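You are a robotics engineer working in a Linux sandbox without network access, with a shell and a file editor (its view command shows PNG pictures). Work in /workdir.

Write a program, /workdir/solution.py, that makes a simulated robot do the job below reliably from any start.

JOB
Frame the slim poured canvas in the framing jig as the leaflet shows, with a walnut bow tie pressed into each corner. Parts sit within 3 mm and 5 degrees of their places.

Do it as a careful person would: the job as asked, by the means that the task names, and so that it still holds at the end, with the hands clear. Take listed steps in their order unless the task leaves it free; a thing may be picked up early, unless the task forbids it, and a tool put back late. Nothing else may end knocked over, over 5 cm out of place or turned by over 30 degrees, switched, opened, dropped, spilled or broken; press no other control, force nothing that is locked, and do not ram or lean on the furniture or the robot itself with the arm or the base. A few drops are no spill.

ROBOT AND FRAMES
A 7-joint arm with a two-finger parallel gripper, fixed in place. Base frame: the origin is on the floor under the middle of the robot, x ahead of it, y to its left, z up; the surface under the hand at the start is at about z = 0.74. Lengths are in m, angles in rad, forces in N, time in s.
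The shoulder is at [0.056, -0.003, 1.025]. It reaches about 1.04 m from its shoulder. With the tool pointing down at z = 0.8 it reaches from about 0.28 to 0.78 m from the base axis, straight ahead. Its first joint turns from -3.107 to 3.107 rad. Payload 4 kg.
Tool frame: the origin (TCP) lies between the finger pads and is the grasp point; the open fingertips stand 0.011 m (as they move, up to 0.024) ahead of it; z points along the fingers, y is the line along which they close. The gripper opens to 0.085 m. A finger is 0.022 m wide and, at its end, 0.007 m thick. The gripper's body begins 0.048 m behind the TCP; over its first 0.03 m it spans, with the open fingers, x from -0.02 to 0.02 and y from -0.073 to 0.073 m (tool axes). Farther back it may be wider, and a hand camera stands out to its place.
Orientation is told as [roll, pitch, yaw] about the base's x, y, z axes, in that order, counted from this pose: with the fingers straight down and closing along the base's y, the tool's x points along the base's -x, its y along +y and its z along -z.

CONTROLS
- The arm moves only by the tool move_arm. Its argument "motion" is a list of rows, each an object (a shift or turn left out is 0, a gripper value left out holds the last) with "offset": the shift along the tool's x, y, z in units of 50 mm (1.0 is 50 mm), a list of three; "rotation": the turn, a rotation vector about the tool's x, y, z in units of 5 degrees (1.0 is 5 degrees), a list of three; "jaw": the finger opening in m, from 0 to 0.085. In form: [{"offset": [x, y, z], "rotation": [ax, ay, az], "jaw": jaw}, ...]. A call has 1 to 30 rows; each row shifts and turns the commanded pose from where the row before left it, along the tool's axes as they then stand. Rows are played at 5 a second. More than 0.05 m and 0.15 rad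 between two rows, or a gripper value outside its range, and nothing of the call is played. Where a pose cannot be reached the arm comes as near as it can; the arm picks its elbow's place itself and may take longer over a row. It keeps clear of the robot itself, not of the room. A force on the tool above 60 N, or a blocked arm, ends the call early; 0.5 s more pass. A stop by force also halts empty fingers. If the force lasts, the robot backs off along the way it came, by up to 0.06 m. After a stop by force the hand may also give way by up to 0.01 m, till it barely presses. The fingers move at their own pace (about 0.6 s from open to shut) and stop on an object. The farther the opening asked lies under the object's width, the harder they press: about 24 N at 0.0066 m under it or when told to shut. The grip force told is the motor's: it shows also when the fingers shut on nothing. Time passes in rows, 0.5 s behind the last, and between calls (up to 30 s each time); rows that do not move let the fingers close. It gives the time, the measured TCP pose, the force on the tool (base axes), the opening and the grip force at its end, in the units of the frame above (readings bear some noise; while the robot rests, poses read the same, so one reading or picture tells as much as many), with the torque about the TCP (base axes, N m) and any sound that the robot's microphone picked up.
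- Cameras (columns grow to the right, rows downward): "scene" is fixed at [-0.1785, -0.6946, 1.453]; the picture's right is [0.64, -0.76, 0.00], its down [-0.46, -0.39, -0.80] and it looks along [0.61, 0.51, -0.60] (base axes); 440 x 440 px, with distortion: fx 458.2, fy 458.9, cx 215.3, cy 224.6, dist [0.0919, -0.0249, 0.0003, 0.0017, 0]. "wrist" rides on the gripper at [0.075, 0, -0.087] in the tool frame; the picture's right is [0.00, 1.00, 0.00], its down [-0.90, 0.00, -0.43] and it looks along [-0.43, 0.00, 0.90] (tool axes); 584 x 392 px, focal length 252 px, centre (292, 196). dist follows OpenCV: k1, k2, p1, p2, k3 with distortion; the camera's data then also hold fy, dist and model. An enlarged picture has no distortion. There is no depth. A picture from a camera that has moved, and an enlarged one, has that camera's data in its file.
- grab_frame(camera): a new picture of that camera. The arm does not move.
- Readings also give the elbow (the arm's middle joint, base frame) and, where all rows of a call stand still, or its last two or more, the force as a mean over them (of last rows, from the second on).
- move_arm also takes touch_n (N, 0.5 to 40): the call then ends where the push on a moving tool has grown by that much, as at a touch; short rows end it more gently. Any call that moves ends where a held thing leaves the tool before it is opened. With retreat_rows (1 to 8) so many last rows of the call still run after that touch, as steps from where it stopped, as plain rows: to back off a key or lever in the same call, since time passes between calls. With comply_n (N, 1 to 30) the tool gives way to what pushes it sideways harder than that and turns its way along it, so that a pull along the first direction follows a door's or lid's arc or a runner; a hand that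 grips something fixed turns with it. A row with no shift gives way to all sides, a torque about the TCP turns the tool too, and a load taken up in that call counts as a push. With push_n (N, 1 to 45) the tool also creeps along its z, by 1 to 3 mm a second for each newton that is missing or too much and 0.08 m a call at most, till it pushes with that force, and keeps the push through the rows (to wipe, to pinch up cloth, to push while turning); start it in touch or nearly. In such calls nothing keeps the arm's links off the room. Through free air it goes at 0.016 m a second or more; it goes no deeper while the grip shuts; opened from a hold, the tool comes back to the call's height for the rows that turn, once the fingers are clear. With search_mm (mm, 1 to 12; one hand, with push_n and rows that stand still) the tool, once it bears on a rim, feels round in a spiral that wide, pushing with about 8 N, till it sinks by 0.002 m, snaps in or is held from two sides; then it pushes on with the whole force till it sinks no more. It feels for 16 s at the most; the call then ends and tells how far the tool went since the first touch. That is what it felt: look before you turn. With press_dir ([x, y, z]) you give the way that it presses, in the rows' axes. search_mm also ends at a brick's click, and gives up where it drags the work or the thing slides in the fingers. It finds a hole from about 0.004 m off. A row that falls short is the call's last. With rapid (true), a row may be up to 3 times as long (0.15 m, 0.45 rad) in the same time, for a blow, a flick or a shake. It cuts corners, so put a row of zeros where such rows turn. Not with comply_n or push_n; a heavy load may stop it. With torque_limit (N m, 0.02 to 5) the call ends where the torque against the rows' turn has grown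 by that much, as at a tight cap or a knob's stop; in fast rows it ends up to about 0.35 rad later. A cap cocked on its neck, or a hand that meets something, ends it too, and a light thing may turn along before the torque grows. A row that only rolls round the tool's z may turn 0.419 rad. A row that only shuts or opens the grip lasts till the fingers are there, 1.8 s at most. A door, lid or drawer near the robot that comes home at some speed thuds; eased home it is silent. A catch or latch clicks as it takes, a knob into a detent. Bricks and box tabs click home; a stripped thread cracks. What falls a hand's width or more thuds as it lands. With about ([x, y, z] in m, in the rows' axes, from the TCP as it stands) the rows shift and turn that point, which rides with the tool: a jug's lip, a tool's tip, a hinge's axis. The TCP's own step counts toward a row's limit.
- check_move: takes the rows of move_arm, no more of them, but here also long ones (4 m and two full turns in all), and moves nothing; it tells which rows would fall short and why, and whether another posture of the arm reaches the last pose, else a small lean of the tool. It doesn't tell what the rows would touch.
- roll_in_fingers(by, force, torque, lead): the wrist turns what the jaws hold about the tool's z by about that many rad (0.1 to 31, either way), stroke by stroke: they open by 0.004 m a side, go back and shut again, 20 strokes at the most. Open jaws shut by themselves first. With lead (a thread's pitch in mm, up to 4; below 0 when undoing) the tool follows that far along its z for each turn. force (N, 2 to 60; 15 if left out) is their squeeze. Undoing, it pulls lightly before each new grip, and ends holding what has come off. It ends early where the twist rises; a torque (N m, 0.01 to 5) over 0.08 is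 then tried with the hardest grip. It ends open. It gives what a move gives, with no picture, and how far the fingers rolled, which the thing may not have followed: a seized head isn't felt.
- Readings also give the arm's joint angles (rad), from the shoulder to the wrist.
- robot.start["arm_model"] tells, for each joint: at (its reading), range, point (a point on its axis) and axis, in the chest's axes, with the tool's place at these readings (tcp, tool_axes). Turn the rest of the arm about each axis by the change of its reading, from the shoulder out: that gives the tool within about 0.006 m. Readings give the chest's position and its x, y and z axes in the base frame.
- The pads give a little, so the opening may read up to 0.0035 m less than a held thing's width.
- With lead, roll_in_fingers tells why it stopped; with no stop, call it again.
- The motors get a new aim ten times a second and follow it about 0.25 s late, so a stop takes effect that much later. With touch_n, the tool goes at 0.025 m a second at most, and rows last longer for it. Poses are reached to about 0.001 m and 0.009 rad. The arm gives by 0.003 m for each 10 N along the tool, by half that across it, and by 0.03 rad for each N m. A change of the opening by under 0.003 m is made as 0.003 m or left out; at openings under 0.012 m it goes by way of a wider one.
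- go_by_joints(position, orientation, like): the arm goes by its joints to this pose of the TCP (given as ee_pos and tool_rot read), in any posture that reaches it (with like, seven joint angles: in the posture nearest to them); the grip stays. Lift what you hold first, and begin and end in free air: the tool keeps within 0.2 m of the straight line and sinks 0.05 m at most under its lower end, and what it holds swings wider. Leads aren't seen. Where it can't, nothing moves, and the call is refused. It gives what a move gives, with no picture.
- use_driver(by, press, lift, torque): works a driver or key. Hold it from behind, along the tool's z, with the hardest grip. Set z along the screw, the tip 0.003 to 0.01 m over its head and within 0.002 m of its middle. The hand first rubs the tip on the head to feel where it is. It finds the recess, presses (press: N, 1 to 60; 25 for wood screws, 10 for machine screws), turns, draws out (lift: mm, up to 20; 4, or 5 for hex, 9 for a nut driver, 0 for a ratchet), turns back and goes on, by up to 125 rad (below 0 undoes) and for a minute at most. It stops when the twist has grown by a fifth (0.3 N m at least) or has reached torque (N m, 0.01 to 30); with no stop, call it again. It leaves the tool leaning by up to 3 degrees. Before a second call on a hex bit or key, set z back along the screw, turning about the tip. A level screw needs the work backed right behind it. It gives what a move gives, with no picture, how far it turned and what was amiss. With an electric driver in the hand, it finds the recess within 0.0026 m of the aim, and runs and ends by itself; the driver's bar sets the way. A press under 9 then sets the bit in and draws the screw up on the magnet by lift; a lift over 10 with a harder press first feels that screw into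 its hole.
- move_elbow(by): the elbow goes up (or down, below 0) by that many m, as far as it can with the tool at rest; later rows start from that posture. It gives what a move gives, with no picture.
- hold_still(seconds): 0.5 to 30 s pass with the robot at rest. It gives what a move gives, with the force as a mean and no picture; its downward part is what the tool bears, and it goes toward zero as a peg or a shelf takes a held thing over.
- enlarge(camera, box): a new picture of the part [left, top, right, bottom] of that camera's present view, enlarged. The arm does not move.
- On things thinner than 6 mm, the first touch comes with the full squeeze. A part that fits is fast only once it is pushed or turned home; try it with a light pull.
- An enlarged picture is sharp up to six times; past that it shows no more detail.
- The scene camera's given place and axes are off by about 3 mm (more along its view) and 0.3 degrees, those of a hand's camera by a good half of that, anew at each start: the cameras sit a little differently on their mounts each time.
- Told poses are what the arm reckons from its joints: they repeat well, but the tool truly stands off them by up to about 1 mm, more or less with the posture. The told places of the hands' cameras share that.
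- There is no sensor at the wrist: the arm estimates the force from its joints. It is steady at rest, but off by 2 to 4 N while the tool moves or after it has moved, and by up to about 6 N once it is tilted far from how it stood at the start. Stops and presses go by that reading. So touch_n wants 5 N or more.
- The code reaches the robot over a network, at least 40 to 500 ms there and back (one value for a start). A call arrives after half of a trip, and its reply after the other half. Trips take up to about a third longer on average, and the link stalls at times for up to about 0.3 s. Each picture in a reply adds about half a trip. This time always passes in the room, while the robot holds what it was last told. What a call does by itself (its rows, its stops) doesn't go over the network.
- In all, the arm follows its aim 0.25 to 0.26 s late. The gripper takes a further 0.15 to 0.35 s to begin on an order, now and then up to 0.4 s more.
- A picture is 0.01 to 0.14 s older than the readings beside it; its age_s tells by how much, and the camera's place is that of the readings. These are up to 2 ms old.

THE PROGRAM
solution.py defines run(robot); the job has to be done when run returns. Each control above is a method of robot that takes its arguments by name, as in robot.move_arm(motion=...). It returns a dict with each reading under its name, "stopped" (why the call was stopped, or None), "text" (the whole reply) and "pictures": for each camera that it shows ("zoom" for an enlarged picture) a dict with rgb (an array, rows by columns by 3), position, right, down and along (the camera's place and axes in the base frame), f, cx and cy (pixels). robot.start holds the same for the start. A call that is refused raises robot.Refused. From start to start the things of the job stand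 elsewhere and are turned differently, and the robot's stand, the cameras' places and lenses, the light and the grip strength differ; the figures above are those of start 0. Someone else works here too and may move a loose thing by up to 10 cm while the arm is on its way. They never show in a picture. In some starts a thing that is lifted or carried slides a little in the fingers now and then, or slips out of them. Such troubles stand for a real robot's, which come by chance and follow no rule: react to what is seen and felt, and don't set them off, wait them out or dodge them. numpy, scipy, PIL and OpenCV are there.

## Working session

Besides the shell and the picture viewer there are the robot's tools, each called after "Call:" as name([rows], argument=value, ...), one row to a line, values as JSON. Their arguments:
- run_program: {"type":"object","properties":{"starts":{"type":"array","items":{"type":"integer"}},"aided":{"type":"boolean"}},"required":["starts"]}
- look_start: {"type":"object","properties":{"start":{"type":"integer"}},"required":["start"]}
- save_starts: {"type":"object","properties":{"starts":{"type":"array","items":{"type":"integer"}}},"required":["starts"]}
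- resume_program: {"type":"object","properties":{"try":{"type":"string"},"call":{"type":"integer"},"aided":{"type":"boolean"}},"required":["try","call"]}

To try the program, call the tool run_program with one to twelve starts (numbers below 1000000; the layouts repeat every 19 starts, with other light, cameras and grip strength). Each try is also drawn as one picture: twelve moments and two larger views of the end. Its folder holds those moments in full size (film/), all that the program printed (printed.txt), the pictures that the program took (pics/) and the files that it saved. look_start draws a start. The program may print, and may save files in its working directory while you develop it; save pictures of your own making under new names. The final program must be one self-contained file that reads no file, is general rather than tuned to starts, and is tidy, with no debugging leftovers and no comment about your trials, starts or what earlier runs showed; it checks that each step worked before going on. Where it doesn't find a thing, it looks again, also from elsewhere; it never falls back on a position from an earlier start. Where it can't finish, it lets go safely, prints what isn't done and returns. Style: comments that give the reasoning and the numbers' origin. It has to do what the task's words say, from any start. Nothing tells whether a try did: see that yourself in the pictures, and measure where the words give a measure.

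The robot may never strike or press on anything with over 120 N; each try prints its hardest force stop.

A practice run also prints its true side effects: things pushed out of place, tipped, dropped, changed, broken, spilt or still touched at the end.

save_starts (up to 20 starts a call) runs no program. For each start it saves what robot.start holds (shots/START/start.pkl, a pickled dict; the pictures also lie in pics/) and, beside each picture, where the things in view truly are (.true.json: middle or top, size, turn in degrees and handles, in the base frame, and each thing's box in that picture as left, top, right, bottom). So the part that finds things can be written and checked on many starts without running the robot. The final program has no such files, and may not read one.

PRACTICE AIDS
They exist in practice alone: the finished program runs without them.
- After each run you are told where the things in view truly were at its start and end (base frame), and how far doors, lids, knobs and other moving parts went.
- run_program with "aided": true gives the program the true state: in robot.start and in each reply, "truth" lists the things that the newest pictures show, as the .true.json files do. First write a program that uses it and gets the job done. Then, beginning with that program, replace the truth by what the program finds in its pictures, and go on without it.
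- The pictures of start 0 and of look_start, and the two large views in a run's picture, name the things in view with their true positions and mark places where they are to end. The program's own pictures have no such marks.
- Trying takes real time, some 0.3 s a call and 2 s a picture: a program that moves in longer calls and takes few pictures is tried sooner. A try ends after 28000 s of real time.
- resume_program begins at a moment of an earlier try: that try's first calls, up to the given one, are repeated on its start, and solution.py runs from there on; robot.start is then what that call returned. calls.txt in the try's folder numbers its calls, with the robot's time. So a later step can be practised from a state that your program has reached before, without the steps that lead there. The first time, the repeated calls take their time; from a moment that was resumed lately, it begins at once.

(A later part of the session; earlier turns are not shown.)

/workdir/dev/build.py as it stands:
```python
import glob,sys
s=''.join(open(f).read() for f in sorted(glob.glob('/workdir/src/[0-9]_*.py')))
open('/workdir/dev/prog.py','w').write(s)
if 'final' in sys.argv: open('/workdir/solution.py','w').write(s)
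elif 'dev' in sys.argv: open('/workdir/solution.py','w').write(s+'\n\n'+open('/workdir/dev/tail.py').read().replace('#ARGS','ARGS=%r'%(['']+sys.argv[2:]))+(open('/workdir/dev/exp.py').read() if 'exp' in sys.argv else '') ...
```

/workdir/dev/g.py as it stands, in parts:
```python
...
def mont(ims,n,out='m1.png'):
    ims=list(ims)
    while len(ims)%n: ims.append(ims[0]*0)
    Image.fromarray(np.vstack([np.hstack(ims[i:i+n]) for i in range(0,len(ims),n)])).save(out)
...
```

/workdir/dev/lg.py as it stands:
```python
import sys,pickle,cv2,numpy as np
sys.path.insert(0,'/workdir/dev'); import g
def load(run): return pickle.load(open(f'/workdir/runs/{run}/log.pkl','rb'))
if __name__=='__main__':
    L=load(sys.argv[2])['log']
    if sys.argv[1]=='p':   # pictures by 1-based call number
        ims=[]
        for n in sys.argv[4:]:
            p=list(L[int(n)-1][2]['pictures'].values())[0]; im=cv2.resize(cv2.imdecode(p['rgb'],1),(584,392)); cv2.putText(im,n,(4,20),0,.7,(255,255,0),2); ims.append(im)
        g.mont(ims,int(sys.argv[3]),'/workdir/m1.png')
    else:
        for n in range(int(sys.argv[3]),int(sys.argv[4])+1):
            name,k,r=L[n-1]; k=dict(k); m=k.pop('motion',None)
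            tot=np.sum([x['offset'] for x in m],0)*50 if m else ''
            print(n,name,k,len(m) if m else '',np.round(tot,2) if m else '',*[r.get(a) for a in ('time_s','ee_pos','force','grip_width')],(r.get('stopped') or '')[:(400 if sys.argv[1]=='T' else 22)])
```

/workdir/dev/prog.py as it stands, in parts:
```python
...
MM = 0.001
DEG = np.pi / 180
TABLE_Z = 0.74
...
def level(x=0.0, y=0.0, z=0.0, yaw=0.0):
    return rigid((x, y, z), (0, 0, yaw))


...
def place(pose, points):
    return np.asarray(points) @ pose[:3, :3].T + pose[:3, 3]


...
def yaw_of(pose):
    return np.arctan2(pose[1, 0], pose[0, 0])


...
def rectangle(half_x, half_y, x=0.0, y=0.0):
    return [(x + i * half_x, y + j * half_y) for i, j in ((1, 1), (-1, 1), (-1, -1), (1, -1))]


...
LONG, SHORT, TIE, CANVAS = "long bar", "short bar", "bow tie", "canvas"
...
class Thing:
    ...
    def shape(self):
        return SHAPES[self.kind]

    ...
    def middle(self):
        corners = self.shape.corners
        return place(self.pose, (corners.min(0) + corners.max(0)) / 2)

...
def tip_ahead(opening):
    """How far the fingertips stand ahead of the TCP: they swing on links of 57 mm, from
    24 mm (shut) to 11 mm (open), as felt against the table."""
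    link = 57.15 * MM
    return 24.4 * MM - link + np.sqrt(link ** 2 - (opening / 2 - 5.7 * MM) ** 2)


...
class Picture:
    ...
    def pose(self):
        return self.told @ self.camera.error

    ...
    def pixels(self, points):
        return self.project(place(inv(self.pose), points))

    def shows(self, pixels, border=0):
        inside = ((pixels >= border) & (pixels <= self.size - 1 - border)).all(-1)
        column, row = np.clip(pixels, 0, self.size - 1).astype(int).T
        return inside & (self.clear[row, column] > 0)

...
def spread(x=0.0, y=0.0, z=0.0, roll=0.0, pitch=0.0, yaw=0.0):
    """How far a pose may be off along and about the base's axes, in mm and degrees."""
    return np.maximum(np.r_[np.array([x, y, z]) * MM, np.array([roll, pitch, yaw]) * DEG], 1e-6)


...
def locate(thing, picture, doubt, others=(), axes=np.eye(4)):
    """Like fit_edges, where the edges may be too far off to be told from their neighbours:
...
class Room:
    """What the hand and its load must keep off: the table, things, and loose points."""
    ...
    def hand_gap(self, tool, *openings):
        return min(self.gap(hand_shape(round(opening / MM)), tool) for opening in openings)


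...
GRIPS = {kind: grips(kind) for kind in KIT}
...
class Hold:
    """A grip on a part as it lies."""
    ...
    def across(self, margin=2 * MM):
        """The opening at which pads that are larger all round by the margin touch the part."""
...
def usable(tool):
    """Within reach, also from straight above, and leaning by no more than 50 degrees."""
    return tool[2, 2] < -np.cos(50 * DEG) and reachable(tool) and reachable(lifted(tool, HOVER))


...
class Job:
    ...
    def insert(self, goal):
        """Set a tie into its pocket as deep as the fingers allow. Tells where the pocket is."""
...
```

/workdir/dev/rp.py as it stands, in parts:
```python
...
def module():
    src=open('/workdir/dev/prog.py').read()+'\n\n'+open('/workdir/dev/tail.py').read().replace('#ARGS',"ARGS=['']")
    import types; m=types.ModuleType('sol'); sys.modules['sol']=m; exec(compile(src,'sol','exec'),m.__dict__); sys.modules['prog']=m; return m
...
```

View /workdir/m1.png

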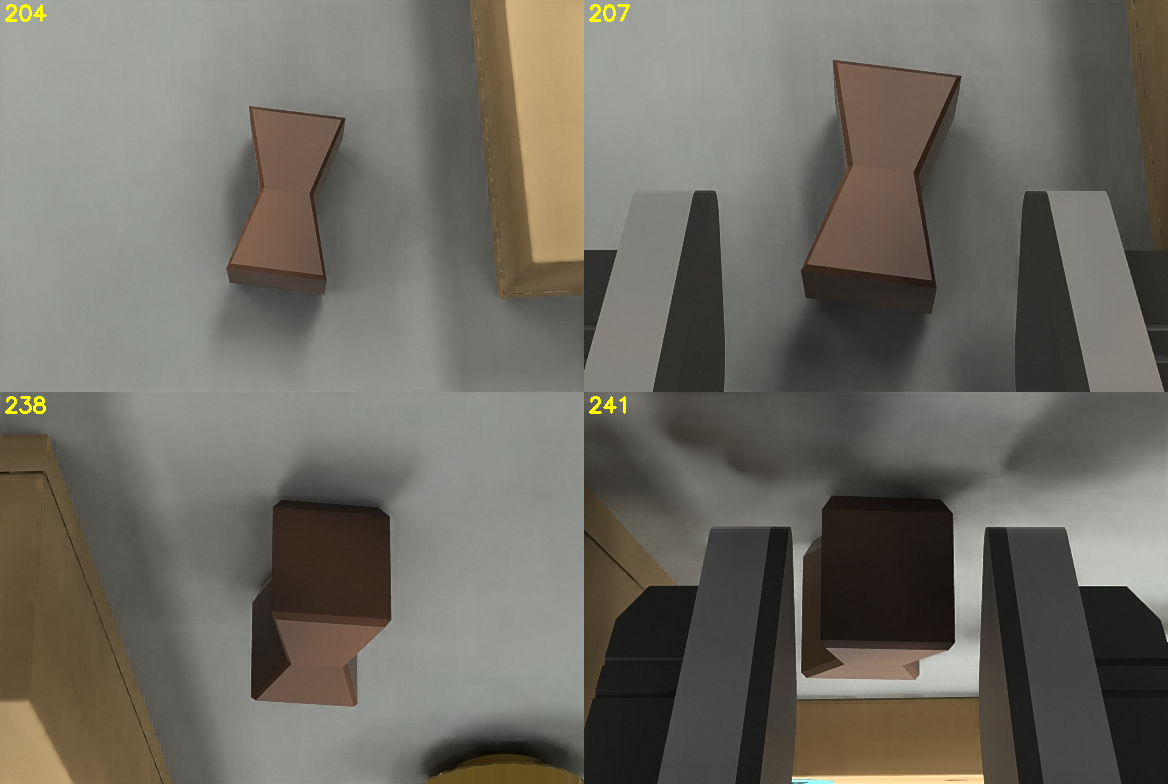

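```bash
cd /workdir && python dev/build.py && cat > dev/t_far3.py <<'E'
import sys,time; sys.path.insert(0,'dev')
import rp,lg,g,numpy as np,pickle,cv2
np.set_printoptions(precision=1,suppress=True,linewidth=150)
P=rp.module(); P.note=lambda *a:0; globals().update({k:v for k,v in vars(P).items() if not k.startswith('_')})
for run,n in (('025_start22',207),('025_start22',241)):
    pic,s=rp.pic(P,run,n)
    tie=Thing(*[t for t in s['loose'] if t[0]==TIE][-1])
    f=locate(tie,pic,spread(3,3,yaw=8))
    print(run,n,f.support,f.pose[:3,3]*1e3,yaw_of(f.pose)/DEG)
    pts=[(i*10,j*6,z) for i in (1,-1) for j in (1,-1) for z in (1.6,13.2)]
    print(place(inv(pic.tool)@f.pose,np.array(pts)*MM)*1e3, 'tip',tip_ahead(.012)*1e3)
E
python dev/t_far3.py; grep -n "MOVE bow tie None" -A4 runs/023_start3/notes.txt runs/022_start3/notes.txt | cut -c1-170; grep -h "MOVE bow tie None" -A3 runs/02[2-5]*/notes.txt | grep -E "MOVE|grip" | cut -c1-150
```

```text
025_start22 207 0.9859075535512966 [ 619.7 -670.7  740. ] 77.5957540277432
[[-7.8  6.  29.7]
 [ 0.5  6.  21.6]
 [-6.7 -5.9 30.9]
 [ 1.6 -5.9 22.8]
 [ 6.   8.7 43.9]
 [14.3  8.7 35.8]
 [ 7.1 -3.2 45.1]
 [15.4 -3.2 37. ]] tip 24.39921259300079
025_start22 241 0.6715176715176715 [ 617.6 -678.   740. ] 76.66898753642245
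[[  8.7  -5.7  28. ]
 [  0.4  -5.7  19.9]
 [  7.5   6.2  29.2]
 [ -0.8   6.2  21.2]
 [ -5.1  -8.6  42.2]
 [-13.4  -8.6  34.2]
 [ -6.2   3.3  43.5]
 [-14.6   3.3  35.4]] tip 24.39921259300079
runs/023_start3/notes.txt:91:297 MOVE bow tie None [619.47 -670.42 747.00] -> [490.19 -493.93] skew 8.00 lean 46.00 cost 3.31
runs/023_start3/notes.txt-92-299 look bow tie 1.00 327 [-1.08 0.06 -0.33]
runs/023_start3/notes.txt-93-302 look bow tie 0.97 443 [-0.56 0.31 0.01]
runs/023_start3/notes.txt-94-305 grip 12.00 [0.06 0.11 -0.72 -0.15 0.18 0.09]
runs/023_start3/notes.txt-95-307 SURPRISE a part has slipped from the fingers
--
runs/023_start3/notes.txt:97:335 MOVE bow tie None [359.75 -684.07 747.00] -> [363.82 -580.28] skew 0.00 lean 15.00 cost 0.75
runs/023_start3/notes.txt-98-337 look bow tie 0.65 321 [-2.05 -2.18 -1.10]
runs/023_start3/notes.txt-99-340 look bow tie 0.64 466 [-0.23 -0.36 -0.07]
runs/023_start3/notes.txt-100-341 grip 20.10 [-0.57 0.24 -0.09 -0.10 0.01 -0.05]
runs/023_start3/notes.txt-101-344 down [-1.49 -0.98 -0.05]
--
runs/022_start3/notes.txt:111:348 MOVE bow tie None [756.95 596.39 747.00] -> [582.47 395.04] skew 0.00 lean 45.00 cost 2.25
runs/022_start3/notes.txt-112-350 look bow tie 0.12 358 [-5.52 -2.78 -16.59]
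runs/022_start3/notes.txt-113-356 examine bow tie [756.95 596.39 747.00] nothing
runs/022_start3/notes.txt-114-356 SURPRISE a bow tie is not where it was
runs/022_start3/notes.txt-115-377 survey 17740 c[0.681 0.088] b[ 0.62  -0.669]
runs/022_start3/notes.txt:116:383 MOVE bow tie None [619.57 -668.83 747.00] -> [524.36 -461.95] skew 15.00 lean 45.00 cost 5.32
runs/022_start3/notes.txt-117-385 look bow tie 1.00 310 [-2.97 -0.38 -1.12]
runs/022_start3/notes.txt-118-388 look bow tie 0.93 446 [-0.59 0.56 -0.01]
runs/022_start3/notes.txt-119-389 grip 0.00 [-1.20 -0.88 -0.31 -0.09 -0.08 -0.20]
runs/022_start3/notes.txt-120-389 SURPRISE the fingers missed a bow tie
--
runs/022_start3/notes.txt:148:698 MOVE bow tie None [620.16 -675.55 747.00] -> [490.22 -493.90] skew 45.00 lean 45.00 cost 8.94
runs/022_start3/notes.txt-149-700 look bow tie 0.99 331 [0.35 -0.23 7.72]
runs/022_start3/notes.txt-150-702 SURPRISE the fingers met something
runs/022_start3/notes.txt-151-724 survey 15425 c[0.678 0.087] b[ 0.622 -0.675]
runs/022_start3/notes.txt:152:730 MOVE bow tie None [622.43 -674.82 747.00] -> [491.38 -492.89] skew 45.00 lean 45.00 cost 7.99
runs/022_start3/notes.txt-153-732 look bow tie 0.64 382 [0.74 1.73 6.94]
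runs/022_start3/notes.txt-154-734 SURPRISE the fingers met something
runs/022_start3/notes.txt-155-756 survey 14639 c[0.679 0.086] b[ 0.621 -0.676]
runs/022_start3/notes.txt:156:762 MOVE bow tie None [620.97 -675.56 747.00] -> [490.45 -493.70] skew 45.00 lean 45.00 cost 7.38
runs/022_start3/notes.txt-157-765 look bow tie 0.60 386 [2.39 1.13 6.81]
runs/022_start3/notes.txt-158-768 look bow tie 0.35 410 [1.28 2.24 5.22]
runs/022_start3/notes.txt-159-775 examine bow tie [621.78 -673.04 747.00] [621.77 -674.67 747.00] [-0.00 -0.00 1.00] 54.05
runs/022_start3/notes.txt:160:775 MOVE bow tie None [621.77 -674.67 747.00] -> [490.00 -494.09] skew 45.00 lean 45.00 cost 7.75
runs/022_start3/notes.txt-161-778 look bow tie 0.49 387 [0.99 1.39 -0.40]
runs/022_start3/notes.txt-162-781 look bow tie 0.34 411 [2.66 2.77 6.68]
runs/022_start3/notes.txt-163-788 examine bow tie [621.23 -673.06 747.00] [622.01 -674.46 747.00] [0.00 -0.00 1.00] 53.99
runs/022_start3/notes.txt:164:788 MOVE bow tie None [622.01 -674.46 747.00] -> [490.19 -493.92] skew 45.00 lean 45.00 cost 7.62
runs/022_start3/notes.txt-165-791 look bow tie 0.65 383 [0.24 0.61 -0.27]
runs/022_start3/notes.txt-166-794 look bow tie 0.35 413 [2.45 3.00 5.58]
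runs/022_start3/notes.txt-167-801 examine bow tie [621.66 -673.90 747.00] [621.71 -674.61 747.00] [0.00 -0.00 1.00] 53.87
runs/022_start3/notes.txt:168:801 MOVE bow tie None [621.71 -674.61 747.00] -> [490.03 -494.07] skew 45.00 lean 45.00 cost 7.67
runs/022_start3/notes.txt-169-803 look bow tie 0.98 332 [-1.28 0.33 -0.14]
runs/022_start3/notes.txt-170-806 look bow tie 0.97 454 [-0.69 0.05 0.03]
runs/022_start3/notes.txt-171-807 grip 0.00 [0.76 -0.85 -0.05 -0.08 0.09 0.19]
runs/022_start3/notes.txt-172-807 SURPRISE the fingers missed a bow tie
--
runs/022_start3/notes.txt:174:835 MOVE bow tie None [624.15 -680.69 747.00] -> [489.98 -494.11] skew 45.00 lean 45.00 cost 7.41
runs/022_start3/notes.txt-175-837 look bow tie 0.53 383 [0.33 -1.13 -0.08]
runs/022_start3/notes.txt-176-843 examine bow tie [624.15 -680.69 747.00] [625.17 -682.99 747.00] [-0.00 -0.00 1.00] 46.95
runs/022_start3/notes.txt:177:843 MOVE bow tie None [625.17 -682.99 747.00] -> [523.00 -463.31] skew 45.00 lean 45.00 cost 7.34
runs/022_start3/notes.txt-178-845 look bow tie 0.99 332 [-1.10 0.31 -0.41]
runs/022_start3/notes.txt-179-848 look bow tie 0.97 457 [-0.64 -0.20 0.01]
runs/022_start3/notes.txt-180-849 grip 0.00 [-0.93 0.47 -0.18 -0.04 0.03 0.04]
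runs/022_start3/notes.txt-181-849 SURPRISE the fingers missed a bow tie
197 MOVE bow tie None [710.94 -403.13 747.00] -> [615.07 -347.75] skew 0.00 lean 15.00 cost 0.75
203 grip 20.00 [0.17 0.29 -1.03 -0.19 0.30 0.28]
323 MOVE bow tie None [510.03 -652.93 747.00] -> [430.83 -539.91] skew 0.00 lean 15.00 cost 0.75
329 grip 20.00 [-0.30 0.31 -0.85 -0.32 -0.10 0.12]
348 MOVE bow tie None [756.95 596.39 747.00] -> [582.47 395.04] skew 0.00 lean 45.00 cost 2.25
383 MOVE bow tie None [619.57 -668.83 747.00] -> [524.36 -461.95] skew 15.00 lean 45.00 cost 5.32
389 grip 0.00 [-1.20 -0.88 -0.31 -0.09 -0.08 -0.20]
698 MOVE bow tie None [620.16 -675.55 747.00] -> [490.22 -493.90] skew 45.00 lean 45.00 cost 8.94
730 MOVE bow tie None [622.43 -674.82 747.00] -> [491.38 -492.89] skew 45.00 lean 45.00 cost 7.99
762 MOVE bow tie None [620.97 -675.56 747.00] -> [490.45 -493.70] skew 45.00 lean 45.00 cost 7.38
775 MOVE bow tie None [621.77 -674.67 747.00] -> [490.00 -494.09] skew 45.00 lean 45.00 cost 7.75
788 MOVE bow tie None [622.01 -674.46 747.00] -> [490.19 -493.92] skew 45.00 lean 45.00 cost 7.62
801 MOVE bow tie None [621.71 -674.61 747.00] -> [490.03 -494.07] skew 45.00 lean 45.00 cost 7.67
807 grip 0.00 [0.76 -0.85 -0.05 -0.08 0.09 0.19]
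835 MOVE bow tie None [624.15 -680.69 747.00] -> [489.98 -494.11] skew 45.00 lean 45.00 cost 7.41
843 MOVE bow tie None [625.17 -682.99 747.00] -> [523.00 -463.31] skew 45.00 lean 45.00 cost 7.34
849 grip 0.00 [-0.93 0.47 -0.18 -0.04 0.03 0.04]
196 MOVE bow tie None [732.99 -430.39 747.00] -> [615.82 -346.53] skew 0.00 lean 30.00 cost 1.50
202 grip 20.00 [-0.23 -0.81 0.43 0.21 -0.09 0.13]
211 MOVE bow tie None [439.39 -288.37 747.00] -> [447.20 -339.55] skew 0.00 lean 0.00 cost 0.00
217 grip 11.90 [-0.47 -1.36 -0.60 0.29 0.12 0.19]
221 MOVE bow tie None [768.77 -233.66 747.00] -> [665.40 -250.03] skew 0.00 lean 15.00 cost 0.75
227 grip 20.10 [-0.37 0.14 -0.66 -0.01 -0.10 0.06]
297 MOVE bow tie None [619.47 -670.42 747.00] -> [490.19 -493.93] skew 8.00 lean 46.00 cost 3.31
305 grip 12.00 [0.06 0.11 -0.72 -0.15 0.18 0.09]
335 MOVE bow tie None [359.75 -684.07 747.00] -> [363.82 -580.28] skew 0.00 lean 15.00 cost 0.75
341 grip 20.10 [-0.57 0.24 -0.09 -0.10 0.01 -0.05]
335 MOVE bow tie None [359.75 -684.07 747.00] -> [363.82 -580.28] skew 0.00 lean 15.00 cost 0.75
337 MOVE bow tie None [358.97 -686.79 747.00] -> [361.94 -581.26] skew 0.00 lean 30.00 cost 1.60
343 grip 20.10 [-0.69 0.58 0.28 0.23 0.02 -0.10]
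348 MOVE bow tie None [367.95 -578.16 746.00] -> [418.29 -548.32] skew 0.00 lean 30.00 cost 1.50
354 grip 20.10 [0.55 -0.66 0.54 -0.19 0.20 -0.16]
178 MOVE bow tie None [320.77 -109.45 747.00] -> [370.77 -137.91] skew 0.00 lean 15.00 cost 0.75
184 grip 20.20 [0.52 0.10 0.51 -0.04 -0.10 0.15]
274 MOVE bow tie None [762.05 -199.17 747.00] -> [689.30 -181.67] skew 0.00 lean 15.00 cost 0.75
280 grip 20.20 [-0.51 0.32 -1.01 -0.25 0.30 0.10]
202 MOVE bow tie None [618.05 -671.42 747.00] -> [489.34 -494.67] skew 8.00 lean 46.00 cost 3.65
208 grip 0.00 [-0.33 0.07 -1.40 -0.20 0.01 0.20]
236 MOVE bow tie None [615.17 -678.12 747.00] -> [485.58 -497.90] skew 8.00 lean 46.00 cost 5.83
242 grip 0.00 [-0.82 0.83 0.65 -0.73 -0.01 -0.43]
613 MOVE bow tie None [730.64 665.41 747.00] -> [552.28 432.07] skew 8.00 lean 46.00 cost 2.97
235 MOVE bow tie None [730.39 -413.96 747.00] -> [617.97 -343.07] skew 0.00 lean 15.00 cost 0.75
241 grip 12.00 [-0.66 0.38 -0.26 0.15 0.01 0.08]
281 MOVE bow tie None [541.19 -283.77 746.00] -> [534.53 -342.12] skew 0.00 lean 30.00 cost 1.50
287 grip 20.00 [0.48 0.20 0.27 -0.01 0.20 -0.18]
178 MOVE bow tie None [792.08 -468.82 747.00] -> [609.59 -356.33] skew 0.00 lean 30.00 cost 1.50
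186 MOVE bow tie None [706.57 -337.43 747.00] -> [615.37 -347.26] skew 0.00 lean 15.00 cost 0.75
193 grip 20.10 [-0.73 -0.28 -1.06 -0.02 0.13 0.07]
223 MOVE bow tie None [792.05 -469.69 747.00] -> [609.20 -356.93] skew 0.00 lean 30.00 cost 1.50
229 grip 20.10 [-0.47 0.67 -1.67 -0.20 0.08 -0.15]
205 MOVE bow tie None [587.06 -590.57 747.00] -> [501.39 -483.94] skew 0.00 lean 30.00 cost 1.50
211 grip 19.90 [0.57 -0.07 -0.26 0.04 -0.21 0.03]
192 MOVE bow tie None [732.44 -431.60 747.00] -> [607.87 -358.98] skew 0.00 lean 30.00 cost 1.50
198 grip 12.00 [1.10 0.76 0.90 -0.11 -0.08 -0.19]
252 MOVE bow tie None [712.32 -402.52 747.00] -> [615.82 -346.54] skew 0.00 lean 15.00 cost 0.75
258 grip 20.10 [-0.26 -0.68 -0.53 -0.01 -0.22 0.04]
```

```bash
cd /workdir && python - <<'E'
import json,glob
for f in glob.glob('shots/3/*scene*.true.json')+glob.glob('shots/3/pics/*scene*.true.json'):
    for t in json.load(open(f)) if isinstance(json.load(open(f)),list) else json.load(open(f))['things']:
        print(t)
E
python dev/lg.py t 025_start22 209 232 | cut -c1-150
```

```text
{'name': 'long frame bar', 'centre': [0.378, 0.082, 0.749], 'size': [0.23, 0.044, 0.018], 'yaw': 178.0, 'tilt': 0, 'foot_top_z': [0.74, 0.758], 'box': [111, 206, 198, 219]}
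{'name': 'short frame bar', 'centre': [0.412, -0.274, 0.749], 'size': [0.124, 0.044, 0.018], 'yaw': -36.0, 'tilt': 0, 'foot_top_z': [0.74, 0.758], 'box': [138, 253, 191, 276]}
{'name': 'long frame bar', 'centre': [0.555, 0.159, 0.749], 'size': [0.23, 0.044, 0.018], 'yaw': -91.0, 'tilt': 0, 'foot_top_z': [0.74, 0.758], 'box': [207, 191, 229, 218]}
{'name': 'short frame bar', 'centre': [0.419, -0.442, 0.749], 'size': [0.124, 0.044, 0.018], 'yaw': -104.0, 'tilt': 0, 'foot_top_z': [0.74, 0.758], 'box': [155, 279, 193, 322]}
{'name': 'walnut bow tie', 'centre': [0.62, -0.671, 0.747], 'size': [0.02, 0.012, 0.014], 'yaw': -102.0, 'tilt': 0, 'foot_top_z': [0.74, 0.754], 'box': [341, 367, 356, 386]}
{'name': 'walnut bow tie', 'centre': [0.565, -0.359, 0.747], 'size': [0.02, 0.012, 0.014], 'yaw': -133.0, 'tilt': 0, 'foot_top_z': [0.74, 0.754], 'box': [250, 271, 261, 282]}
{'name': 'walnut bow tie', 'centre': [0.673, -0.162, 0.747], 'size': [0.02, 0.012, 0.014], 'yaw': 120.0, 'tilt': 0, 'foot_top_z': [0.74, 0.754], 'box': [282, 235, 292, 244]}
{'name': 'walnut bow tie', 'centre': [0.601, -0.41, 0.747], 'size': [0.02, 0.012, 0.014], 'yaw': 66.0, 'tilt': 0, 'foot_top_z': [0.74, 0.754], 'box': [277, 281, 287, 294]}
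{'name': 'slim poured canvas', 'centre': [0.68, 0.086, 0.75], 'size': [0.16, 0.054, 0.02], 'yaw': 89.0, 'tilt': 0, 'foot_top_z': [0.74, 0.76], 'box': [252, 198, 283, 221]}
209 move_arm {} 1 [0. 0. 0.] 368.5 [0.6227, -0.6446, 0.7682] [-1.0, -0.7, 0.4] 0.0119 
210 move_arm {} 3 [ 35.97   0.   -34.73] 370.2 [0.6224, -0.6447, 0.8186] [-1.9, -2.0, -1.1] 0.0119 
211 move_arm {} 13 [ -75.61  211.27 -317.06] 373.7 [0.4273, -0.4198, 1.0804] [0.6, 0.8, -0.1] 0.0853 
212 move_arm {} 11 [200.02  93.07   0.14] 376.8 [0.2341, -0.5333, 1.081] [0.7, 0.1, 0.8] 0.0853 
213 move_elbow {'by': 0.3}   379.5 [0.2341, -0.5332, 1.0811] [-1.4, 2.3, -1.8] 0.0853 
214 grab_frame {'camera': 'wrist'}   None None None None 
215 move_arm {} 6 [-146.54    3.84    0.  ] 382.1 [0.3658, -0.4703, 1.08] [0.2, -0.2, -1.5] 0.0853 
216 grab_frame {'camera': 'wrist'}   None None None None 
217 move_arm {} 6 [-146.54    3.84    0.  ] 385.0 [0.4766, -0.3744, 1.0802] [-1.7, 0.3, -0.8] 0.0853 
218 grab_frame {'camera': 'wrist'}   None None None None 
219 move_arm {} 6 [-146.54    3.84    0.  ] 387.7 [0.5596, -0.2541, 1.0791] [-0.9, 1.3, 1.1] 0.0853 
220 grab_frame {'camera': 'wrist'}   None None None None 
221 move_arm {} 6 [-146.54    3.84    0.  ] 390.4 [0.6081, -0.1162, 1.0784] [1.6, 0.6, 0.9] 0.0853 
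222 grab_frame {'camera': 'wrist'}   None None None None 
223 move_arm {} 6 [-146.54    3.84    0.  ] 393.2 [0.6187, 0.0291, 1.0778] [0.2, 0.3, -0.3] 0.0853 
224 grab_frame {'camera': 'wrist'}   None None None None 
225 move_arm {} 6 [-146.65    3.56   -2.46] 396.1 [0.5918, 0.1731, 1.0801] [-0.9, 1.3, -0.9] 0.0853 
226 grab_frame {'camera': 'wrist'}   None None None None 
227 move_arm {} 6 [-146.54    3.84    0.  ] 398.8 [0.5287, 0.305, 1.0802] [0.4, 1.1, -0.3] 0.085 
228 grab_frame {'camera': 'wrist'}   None None None None 
229 move_arm {} 6 [-146.54    3.84    0.  ] 401.5 [0.4329, 0.4152, 1.0805] [-2.2, 1.8, 0.7] 0.0853 
230 grab_frame {'camera': 'wrist'}   None None None None 
231 move_arm {} 23 [689.01  90.49 180.81] 411.3 [0.5282, -0.2254, 0.8986] [0.2, 1.0, 0.1] 0.0853 
232 grab_frame {'camera': 'wrist'}   None None None None 
```

```bash
cd /workdir && python dev/lg.py p 025_start22 2 214 216 218 220
```

```text
(no output)
```

View /workdir/m1.png

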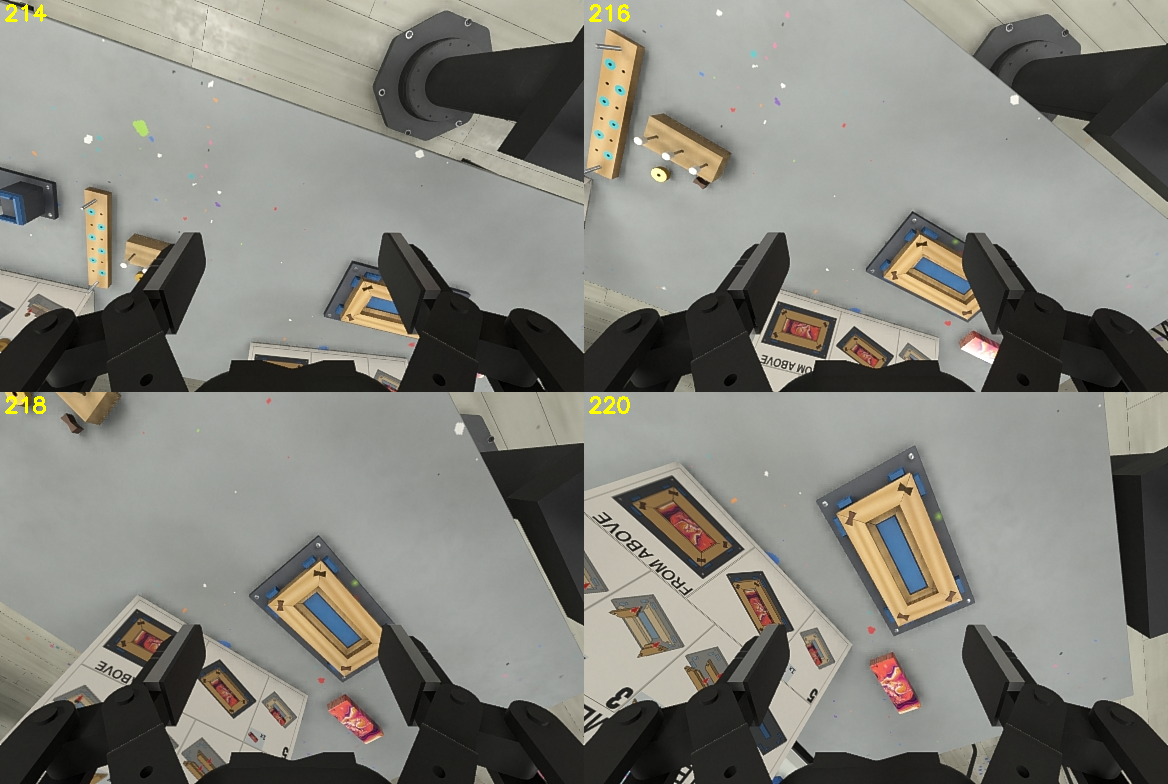

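```bash
cd /workdir && cat > dev/t_far4.py <<'E'
import sys,time; sys.path.insert(0,'dev')
import rp,lg,g,numpy as np,pickle,cv2
np.set_printoptions(precision=1,suppress=True,linewidth=170)
P=rp.module(); P.note=lambda *a:0; globals().update({k:v for k,v in vars(P).items() if not k.startswith('_')})
S=pickle.load(open('runs/025_start22/snaps.pkl','rb'))
tie=Thing(*[t for t in S[202]['loose'] if t[0]==TIE][-1]); print(tie.middle*1e3,yaw_of(tie.pose)/DEG)
ims=[]
for n in (202,236,270,297):
    C=S[n]['clutter']; C=C[norm(C[:,:2]-tie.middle[:2],axis=1)<0.15]
    im=np.full((450,450,3),255,np.uint8); px=lambda p:(int(225+(p[0]-tie.middle[0])*1500),int(225-(p[1]-tie.middle[1])*1500))
    for p in C[np.argsort(C[:,2])]:
        h=(p[2]-TABLE_Z)/0.08; c=cv2.applyColorMap(np.uint8([[h*255]]),cv2.COLORMAP_JET)[0,0]; cv2.circle(im,px(p),3,tuple(int(v) for v in c[::-1]),-1)
    for p in tie.corners: cv2.circle(im,px(p),1,(0,0,0),-1)
    cv2.rectangle(im,px((.539,-.657)),px((.592,-.77)),(0,0,0),1); ims.append(im)
    room=Room([],S[n]['clutter'])
    out=[]
    for grip in GRIPS[TIE]:
        for sk in (0,8,15,22,30,-8,-15,-22,-30):
            h=Hold(tie,grip,sk*DEG,0,0); t=h.tool
            if not usable(t) or not h.sound: continue
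            pts=place(inv(t)@tie.pose,tie.shape.corners); depth=(tip_ahead(grip.width)-pts[:,2].min())*1e3
            gp=room.hand_gap(t,h.across()+.005,grip.width)
            out.append((round(gp*1e3,1),sk,round(np.arccos(-t[2,2])/DEG),round(depth,1),grip.width,round(t[2,0],2)))
    print(n,sorted(out)[::-1][:12])
g.mont(ims,2,'/workdir/m1.png')
E
python dev/t_far4.py | sed 's/np.float64//g'
```

```text
[ 618.1 -671.4  747. ] 77.19829869656124
202 [((6.9), 8, 46, (4.4), 0.012, (0.72)), ((6.9), 8, 46, (4.4), 0.012, (-0.72)), ((6.5), 15, 38, (4.4), 0.012, (0.62)), ((6.5), 15, 38, (4.4), 0.012, (-0.62)), ((4.7), 8, 46, (7.3), 0.012, (0.72)), ((4.7), 8, 46, (7.3), 0.012, (-0.72)), ((4.6), 8, 44, (7.2), 0.012, (0.69)), ((4.6), 8, 44, (7.2), 0.012, (-0.69)), ((3.9), 22, 38, (4.8), 0.012, (0.62)), ((3.9), 22, 38, (4.8), 0.012, (-0.62)), ((3.9), 15, 38, (6.8), 0.012, (0.62)), ((3.9), 15, 38, (6.8), 0.012, (-0.62))]
236 [((4.9), 15, 38, (4.4), 0.012, (0.62)), ((4.9), 15, 38, (4.4), 0.012, (-0.62)), ((4.9), 8, 46, (4.4), 0.012, (0.72)), ((4.9), 8, 46, (4.4), 0.012, (-0.72)), ((3.4), 22, 38, (4.8), 0.012, (0.62)), ((3.4), 22, 38, (4.8), 0.012, (-0.62)), ((3.2), 8, 46, (7.3), 0.012, (0.72)), ((3.2), 8, 46, (7.3), 0.012, (-0.72)), ((3.1), 8, 44, (7.2), 0.012, (0.69)), ((3.1), 8, 44, (7.2), 0.012, (-0.69)), ((2.4), 15, 38, (6.8), 0.012, (0.62)), ((2.4), 15, 38, (6.8), 0.012, (-0.62))]
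270 [((5.9), 15, 38, (4.4), 0.012, (0.62)), ((5.9), 15, 38, (4.4), 0.012, (-0.62)), ((5.4), 8, 46, (4.4), 0.012, (0.72)), ((5.4), 8, 46, (4.4), 0.012, (-0.72)), ((3.7), 8, 46, (7.3), 0.012, (0.72)), ((3.7), 8, 46, (7.3), 0.012, (-0.72)), ((3.6), 8, 44, (7.2), 0.012, (0.69)), ((3.6), 8, 44, (7.2), 0.012, (-0.69)), ((3.4), 15, 38, (6.8), 0.012, (0.62)), ((3.4), 15, 38, (6.8), 0.012, (-0.62)), ((2.9), 22, 38, (4.8), 0.012, (0.62)), ((2.9), 22, 38, (4.8), 0.012, (-0.62))]
297 [((4.9), 15, 38, (4.4), 0.012, (0.62)), ((4.9), 15, 38, (4.4), 0.012, (-0.62)), ((4.9), 8, 46, (4.4), 0.012, (0.72)), ((4.9), 8, 46, (4.4), 0.012, (-0.72)), ((3.4), 22, 38, (4.8), 0.012, (0.62)), ((3.4), 22, 38, (4.8), 0.012, (-0.62)), ((3.2), 8, 46, (7.3), 0.012, (0.72)), ((3.2), 8, 46, (7.3), 0.012, (-0.72)), ((3.1), 8, 44, (7.2), 0.012, (0.69)), ((3.1), 8, 44, (7.2), 0.012, (-0.69)), ((2.4), 15, 38, (6.8), 0.012, (0.62)), ((2.4), 15, 38, (6.8), 0.012, (-0.62))]
```

View /workdir/m1.png

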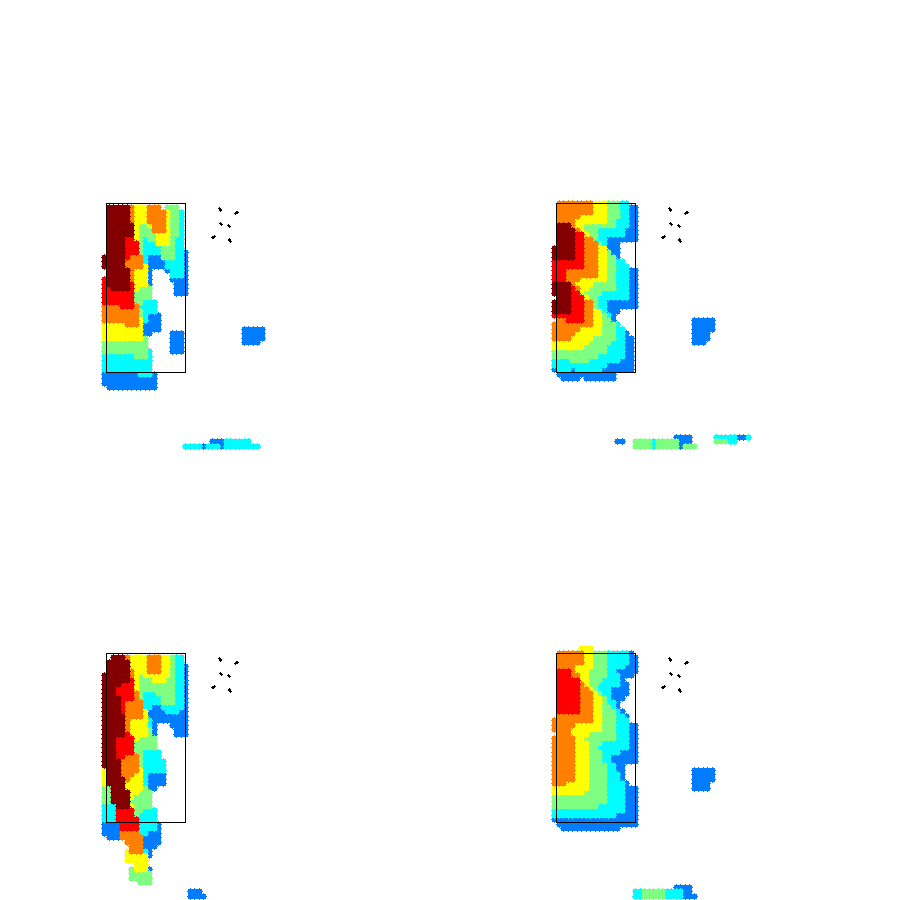

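```bash
cd /workdir && cat runs/025_start26/notes.txt | grep -v -E "halves|held|peck|press|laid|settled|in jig" | cut -c1-170 | head -50; python dev/lg.py t 025_start26 1 24 | grep grab | cut -c1-20 | tr '\n' ' '
```

```text
27 calib [0.80 -0.47 -0.01 -0.12 -0.47 -1.17] [543.32 -80.34] 89.87
27 survey 24972 c[0.738 0.219] l[0.58  0.245] b[ 0.413 -0.157] b[ 0.605 -0.396] b[ 0.672 -0.078] b[ 0.616 -0.332]
33 guess 0.48
39 examine long bar [558.00 -642.21 749.00] nothing
39 guess 0.41
45 examine long bar [536.00 -736.00 749.00] [542.11 -731.52 748.62] [-0.00 0.17 0.99] 0.88
45 MOVE long bar 1 [580.00 245.26 749.00] -> [497.32 -80.23] skew 0.00 lean 0.00 cost 0.00
48 look long bar 1.00 316 [-0.85 0.08 -0.13]
51 look long bar 1.00 240 [-0.17 -0.01 -0.05]
52 grip 31.90 [0.38 -0.54 -0.44 -0.23 -0.11 -0.13]
53 SURPRISE a part has slipped from the fingers
75 survey 27988 c[0.738 0.219] b[ 0.616 -0.332] b[ 0.413 -0.157] b[ 0.605 -0.396] b[ 0.672 -0.078]
81 guess 0.59
87 examine long bar [578.00 243.79 749.00] [577.54 245.61 749.00] [-0.00 0.00 1.00] -91.57
87 guess 0.42
94 examine long bar [542.00 -631.79 779.00] [566.51 -640.65 743.61] [0.00 0.13 0.99] 87.29
94 MOVE long bar 1 [577.54 245.61 749.00] -> [497.32 -80.23] skew 0.00 lean 0.00 cost 0.00
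96 look long bar 1.00 318 [0.34 0.01 0.00]
99 look long bar 1.00 238 [-0.41 -0.02 0.01]
100 grip 31.90 [0.43 -0.55 0.86 0.29 0.11 -0.13]
114 SURPRISE the hand can't get at a long bar
135 survey 23041 c[0.738 0.219] b[ 0.413 -0.157] b[ 0.616 -0.332] b[ 0.604 -0.396] b[ 0.671 -0.078]
141 guess 0.25
147 examine long bar [336.64 -72.29 761.00] nothing
147 guess 0.44
153 examine long bar [548.03 -629.37 761.00] nothing
153 guess 0.41
159 examine long bar [580.61 -648.63 749.00] [559.87 -633.35 770.43] [0.01 0.23 0.97] 87.67
159 SURPRISE the hand can't get at a long bar
180 survey 24441 c[0.741 0.212] b[ 0.671 -0.078] b[ 0.605 -0.396] b[ 0.413 -0.158] b[ 0.616 -0.332]
186 guess 0.41
192 examine long bar [580.61 -652.63 749.00] [559.83 -638.89 770.61] [0.00 0.22 0.97] 87.64
192 SURPRISE the hand can't get at a long bar
213 survey 24977 c[0.738 0.219] b[ 0.616 -0.332] b[ 0.413 -0.157] b[ 0.672 -0.078] b[ 0.605 -0.396]
219 guess 0.39
225 examine long bar [580.61 -652.63 749.00] nothing
225 guess 0.37
231 examine long bar [572.44 -589.75 761.00] [620.85 -735.64 747.89] [-0.00 0.08 1.00] -178.98
237 SURPRISE the hand can't get at a long bar
258 survey 23064 c[0.738 0.219] b[ 0.413 -0.158] b[ 0.615 -0.332] b[ 0.604 -0.396] b[ 0.671 -0.078]
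264 guess 0.44
270 examine long bar [532.00 -736.00 749.00] [538.39 -737.00 741.42] [-0.01 0.05 1.00] 0.65
276 SURPRISE the hand can't get at a long bar
297 survey 21979 c[0.742 0.211] b[ 0.413 -0.158] b[ 0.605 -0.396] b[ 0.615 -0.332] b[ 0.671 -0.079]
303 guess 0.55
309 examine long bar [534.00 -736.00 749.00] nothing
309 guess 0.50
315 examine long bar [538.00 -704.00 779.00] [557.95 -645.03 757.78] [-0.03 0.00 1.00] -92.38
315 SURPRISE the hand can't get at a long bar
336 survey 24057 c[0.738 0.219] b[ 0.617 -0.332] b[ 0.413 -0.157] b[ 0.605 -0.396] b[ 0.671 -0.078]
5 grab_frame {'camer 7 grab_frame {'camer 9 grab_frame {'camer 11 grab_frame {'came 13 grab_frame {'came 15 grab_frame {'came 17 grab_frame {'came 19 grab_frame {'came 21 grab_frame {'came 23 grab_frame {'came 
```

```bash
cd /workdir && python dev/lg.py p 025_start26 2 7 11 15 19 && cat > dev/t_col.py <<'E'
import sys,time; sys.path.insert(0,'dev')
import rp,lg,g,numpy as np,pickle,cv2,glob,os
np.set_printoptions(precision=2,suppress=True,linewidth=170)
P=rp.module(); P.note=lambda *a:0; globals().update({k:v for k,v in vars(P).items() if not k.startswith('_')})
import json
def truth(layout):
    out=[]
    for f in glob.glob(f'shots/{layout}/**/*scene*.true.json',recursive=True):
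        d=json.load(open(f)); out=d if isinstance(d,list) else d['things']
    K={'long frame bar':LONG,'short frame bar':SHORT,'walnut bow tie':TIE,'slim poured canvas':CANVAS}
    return [(K[t['name']],np.array(t['centre']),t['yaw']) for t in out if t['name'] in K]
def sweep(run):
    D=lg.load(run); S=pickle.load(open(f'runs/{run}/snaps.pkl','rb')); ks=[k for k in S if S[k]['camera'][2] is not None]
    if not ks: return None,None
    s=S[min(ks)]; ns=[i+1 for i,l in enumerate(D['log']) if l[0]=='grab_frame'][:9]
    return [rp.pic(P,run,n,0.085)[0] for n in ns],s
if __name__=='__main__':
  for run in sorted(os.listdir('runs')):
    if run[:3] not in sys.argv[1:] or not os.path.exists(f'runs/{run}/snaps.pkl'): continue
    pics,s=sweep(run)
    if pics is None: continue
    st=int(run.split('start')[1]); vals={'pine':[],'wal':[]}
    for kind,c,yaw in truth(st%19):
        if kind==CANVAS: continue
        pts=place(level(*c[:2],0.758 if kind!=TIE else 0.754,yaw*DEG),[(x*MM,0,0) for x in (range(-30,31,3) if kind!=TIE else (-6,6))])
        for p in pics:
            px=p.pixels(pts); px=px[p.shows(px,3)]; col,row=np.rint(px).astype(int).T
            logs=np.log((cv2.GaussianBlur(p.rgb,(0,0),.7)[row,col]+4)/(p.camera.grey+4))
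            vals['wal' if kind==TIE else 'pine']+=list(np.c_[logs[:,0]-logs[:,1],logs[:,1]-logs[:,2],logs.mean(1),p.rgb[row,col]])
    f=lambda v:' '.join('%s %.2f/%.2f/%.2f'%(n,*np.percentile(np.array(v)[:,i],[20,50,80])) for i,n in enumerate('ryl'))
    print(run,s['camera'][2],'PINE',f(vals['pine']),np.median(vals['pine'],0)[3:],'WAL',f(vals['wal']))
E
python dev/t_col.py 022 023 025
```

```text
022_start10 [157. 157. 140.] PINE r 0.17/0.18/0.20 y 0.28/0.30/0.36 l 0.01/0.11/0.17 [220. 183. 119.] WAL r 0.22/0.25/0.26 y 0.12/0.14/0.16 l -0.59/-0.55/-0.48
022_start11 [168. 167. 162.] PINE r 0.18/0.20/0.22 y 0.27/0.33/0.39 l -0.06/0.05/0.15 [228. 185. 127.] WAL r 0.25/0.26/0.28 y 0.14/0.15/0.16 l -0.63/-0.54/-0.47
022_start13 [147. 141. 132.] PINE r 0.17/0.18/0.20 y 0.27/0.32/0.35 l 0.00/0.11/0.17 [208. 166. 112.] WAL r 0.24/0.26/0.27 y 0.13/0.16/0.17 l -0.68/-0.57/-0.53
022_start3 [134. 133. 124.] PINE r 0.17/0.19/0.20 y 0.27/0.31/0.35 l 0.01/0.13/0.21 [190.  157.5 109. ] WAL r 0.20/0.26/0.28 y 0.09/0.13/0.15 l -0.80/-0.60/-0.48
022_start8 [137. 142. 138.] PINE r 0.17/0.19/0.22 y 0.27/0.32/0.40 l -0.09/0.10/0.17 [191. 165. 117.] WAL r 0.24/0.27/0.28 y 0.15/0.16/0.18 l -0.60/-0.53/-0.48
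022_start9 [153. 154. 141.] PINE r 0.17/0.19/0.21 y 0.26/0.29/0.37 l 0.02/0.12/0.19 [217.5 181.  124. ] WAL r 0.19/0.22/0.26 y 0.08/0.11/0.13 l -0.51/-0.43/-0.36
023_start14 [171. 174. 174.] PINE r 0.16/0.17/0.20 y 0.27/0.29/0.34 l 0.05/0.14/0.18 [244. 209. 156.] WAL r 0.17/0.23/0.26 y 0.08/0.12/0.15 l -0.54/-0.49/-0.44
023_start15 [116. 123. 122.] PINE r 0.18/0.19/0.21 y 0.30/0.34/0.36 l 0.04/0.09/0.19 [165. 143. 100.] WAL r 0.18/0.23/0.27 y 0.10/0.14/0.18 l -0.58/-0.53/-0.46
023_start16 [152. 162. 159.] PINE r 0.17/0.19/0.21 y 0.27/0.30/0.36 l 0.02/0.10/0.20 [214. 187. 135.] WAL r 0.22/0.26/0.28 y 0.12/0.14/0.16 l -0.67/-0.59/-0.55
023_start17 [125. 128. 119.] PINE r 0.18/0.19/0.21 y 0.31/0.32/0.38 l 0.00/0.10/0.17 [179. 149.  98.] WAL r 0.19/0.22/0.26 y 0.09/0.12/0.15 l -0.56/-0.47/-0.43
023_start18 [149. 142. 125.] PINE r 0.18/0.19/0.21 y 0.30/0.33/0.38 l -0.01/0.07/0.18 [209. 161.  99.] WAL r 0.20/0.23/0.26 y 0.10/0.12/0.14 l -0.67/-0.61/-0.52
023_start3 [134. 133. 125.] PINE r 0.17/0.19/0.20 y 0.27/0.32/0.35 l 0.02/0.13/0.20 [190. 157. 109.] WAL r 0.22/0.25/0.28 y 0.12/0.14/0.16 l -0.84/-0.58/-0.50
025_start20 [133. 143. 148.] PINE r 0.18/0.19/0.21 y 0.28/0.30/0.33 l 0.06/0.15/0.18 [196. 173. 131.] WAL r 0.18/0.22/0.28 y 0.09/0.13/0.17 l -0.57/-0.51/-0.39
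025_start21 [138. 138. 132.] PINE r 0.17/0.18/0.20 y 0.30/0.32/0.34 l 0.04/0.11/0.17 [196. 163. 112.] WAL r 0.22/0.24/0.28 y 0.09/0.14/0.16 l -0.58/-0.51/-0.44
025_start22 [159. 160. 152.] PINE r 0.15/0.16/0.19 y 0.24/0.26/0.34 l -0.01/0.13/0.20 [223. 191. 138.] WAL r 0.14/0.20/0.24 y 0.07/0.11/0.14 l -0.49/-0.42/-0.33
025_start23 [146. 143. 126.] PINE r 0.17/0.18/0.19 y 0.28/0.31/0.34 l 0.02/0.11/0.17 [207. 169. 109.] WAL r 0.16/0.22/0.24 y 0.07/0.11/0.13 l -0.49/-0.40/-0.27
025_start24 [135. 138. 136.] PINE r 0.17/0.19/0.22 y 0.26/0.31/0.38 l 0.04/0.11/0.24 [193. 162. 117.] WAL r 0.21/0.24/0.27 y 0.13/0.15/0.17 l -0.59/-0.50/-0.41
025_start25 [148. 161. 165.] PINE r 0.17/0.19/0.20 y 0.27/0.31/0.34 l 0.02/0.11/0.18 [211. 190. 141.] WAL r 0.22/0.24/0.26 y 0.12/0.15/0.15 l -0.65/-0.57/-0.46
025_start26 [204. 207. 198.] PINE r 0.02/0.06/0.14 y 0.25/0.30/0.38 l -0.01/0.08/0.12 [255. 244. 172.] WAL r 0.21/0.24/0.27 y 0.12/0.14/0.17 l -0.59/-0.53/-0.44
025_start27 [128. 130. 120.] PINE r 0.17/0.18/0.21 y 0.26/0.30/0.38 l 0.03/0.11/0.18 [179.5 151.  104. ] WAL r 0.20/0.24/0.28 y 0.07/0.10/0.14 l -0.56/-0.46/-0.40
025_start28 [153. 155. 145.] PINE r 0.17/0.18/0.20 y 0.29/0.30/0.35 l -0.02/0.06/0.13 [205. 171. 117.] WAL r 0.17/0.22/0.25 y 0.08/0.11/0.13 l -0.64/-0.52/-0.42
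025_start29 [132. 134. 124.] PINE r 0.18/0.19/0.20 y 0.26/0.29/0.33 l 0.09/0.16/0.24 [195. 164. 114.] WAL r 0.26/0.29/0.30 y 0.15/0.17/0.18 l -0.64/-0.58/-0.53
025_start30 [164. 168. 162.] PINE r 0.17/0.20/0.21 y 0.27/0.34/0.39 l -0.03/0.08/0.17 [227.5 192.  131. ] WAL r 0.25/0.26/0.27 y 0.14/0.15/0.16 l -0.62/-0.54/-0.47
```

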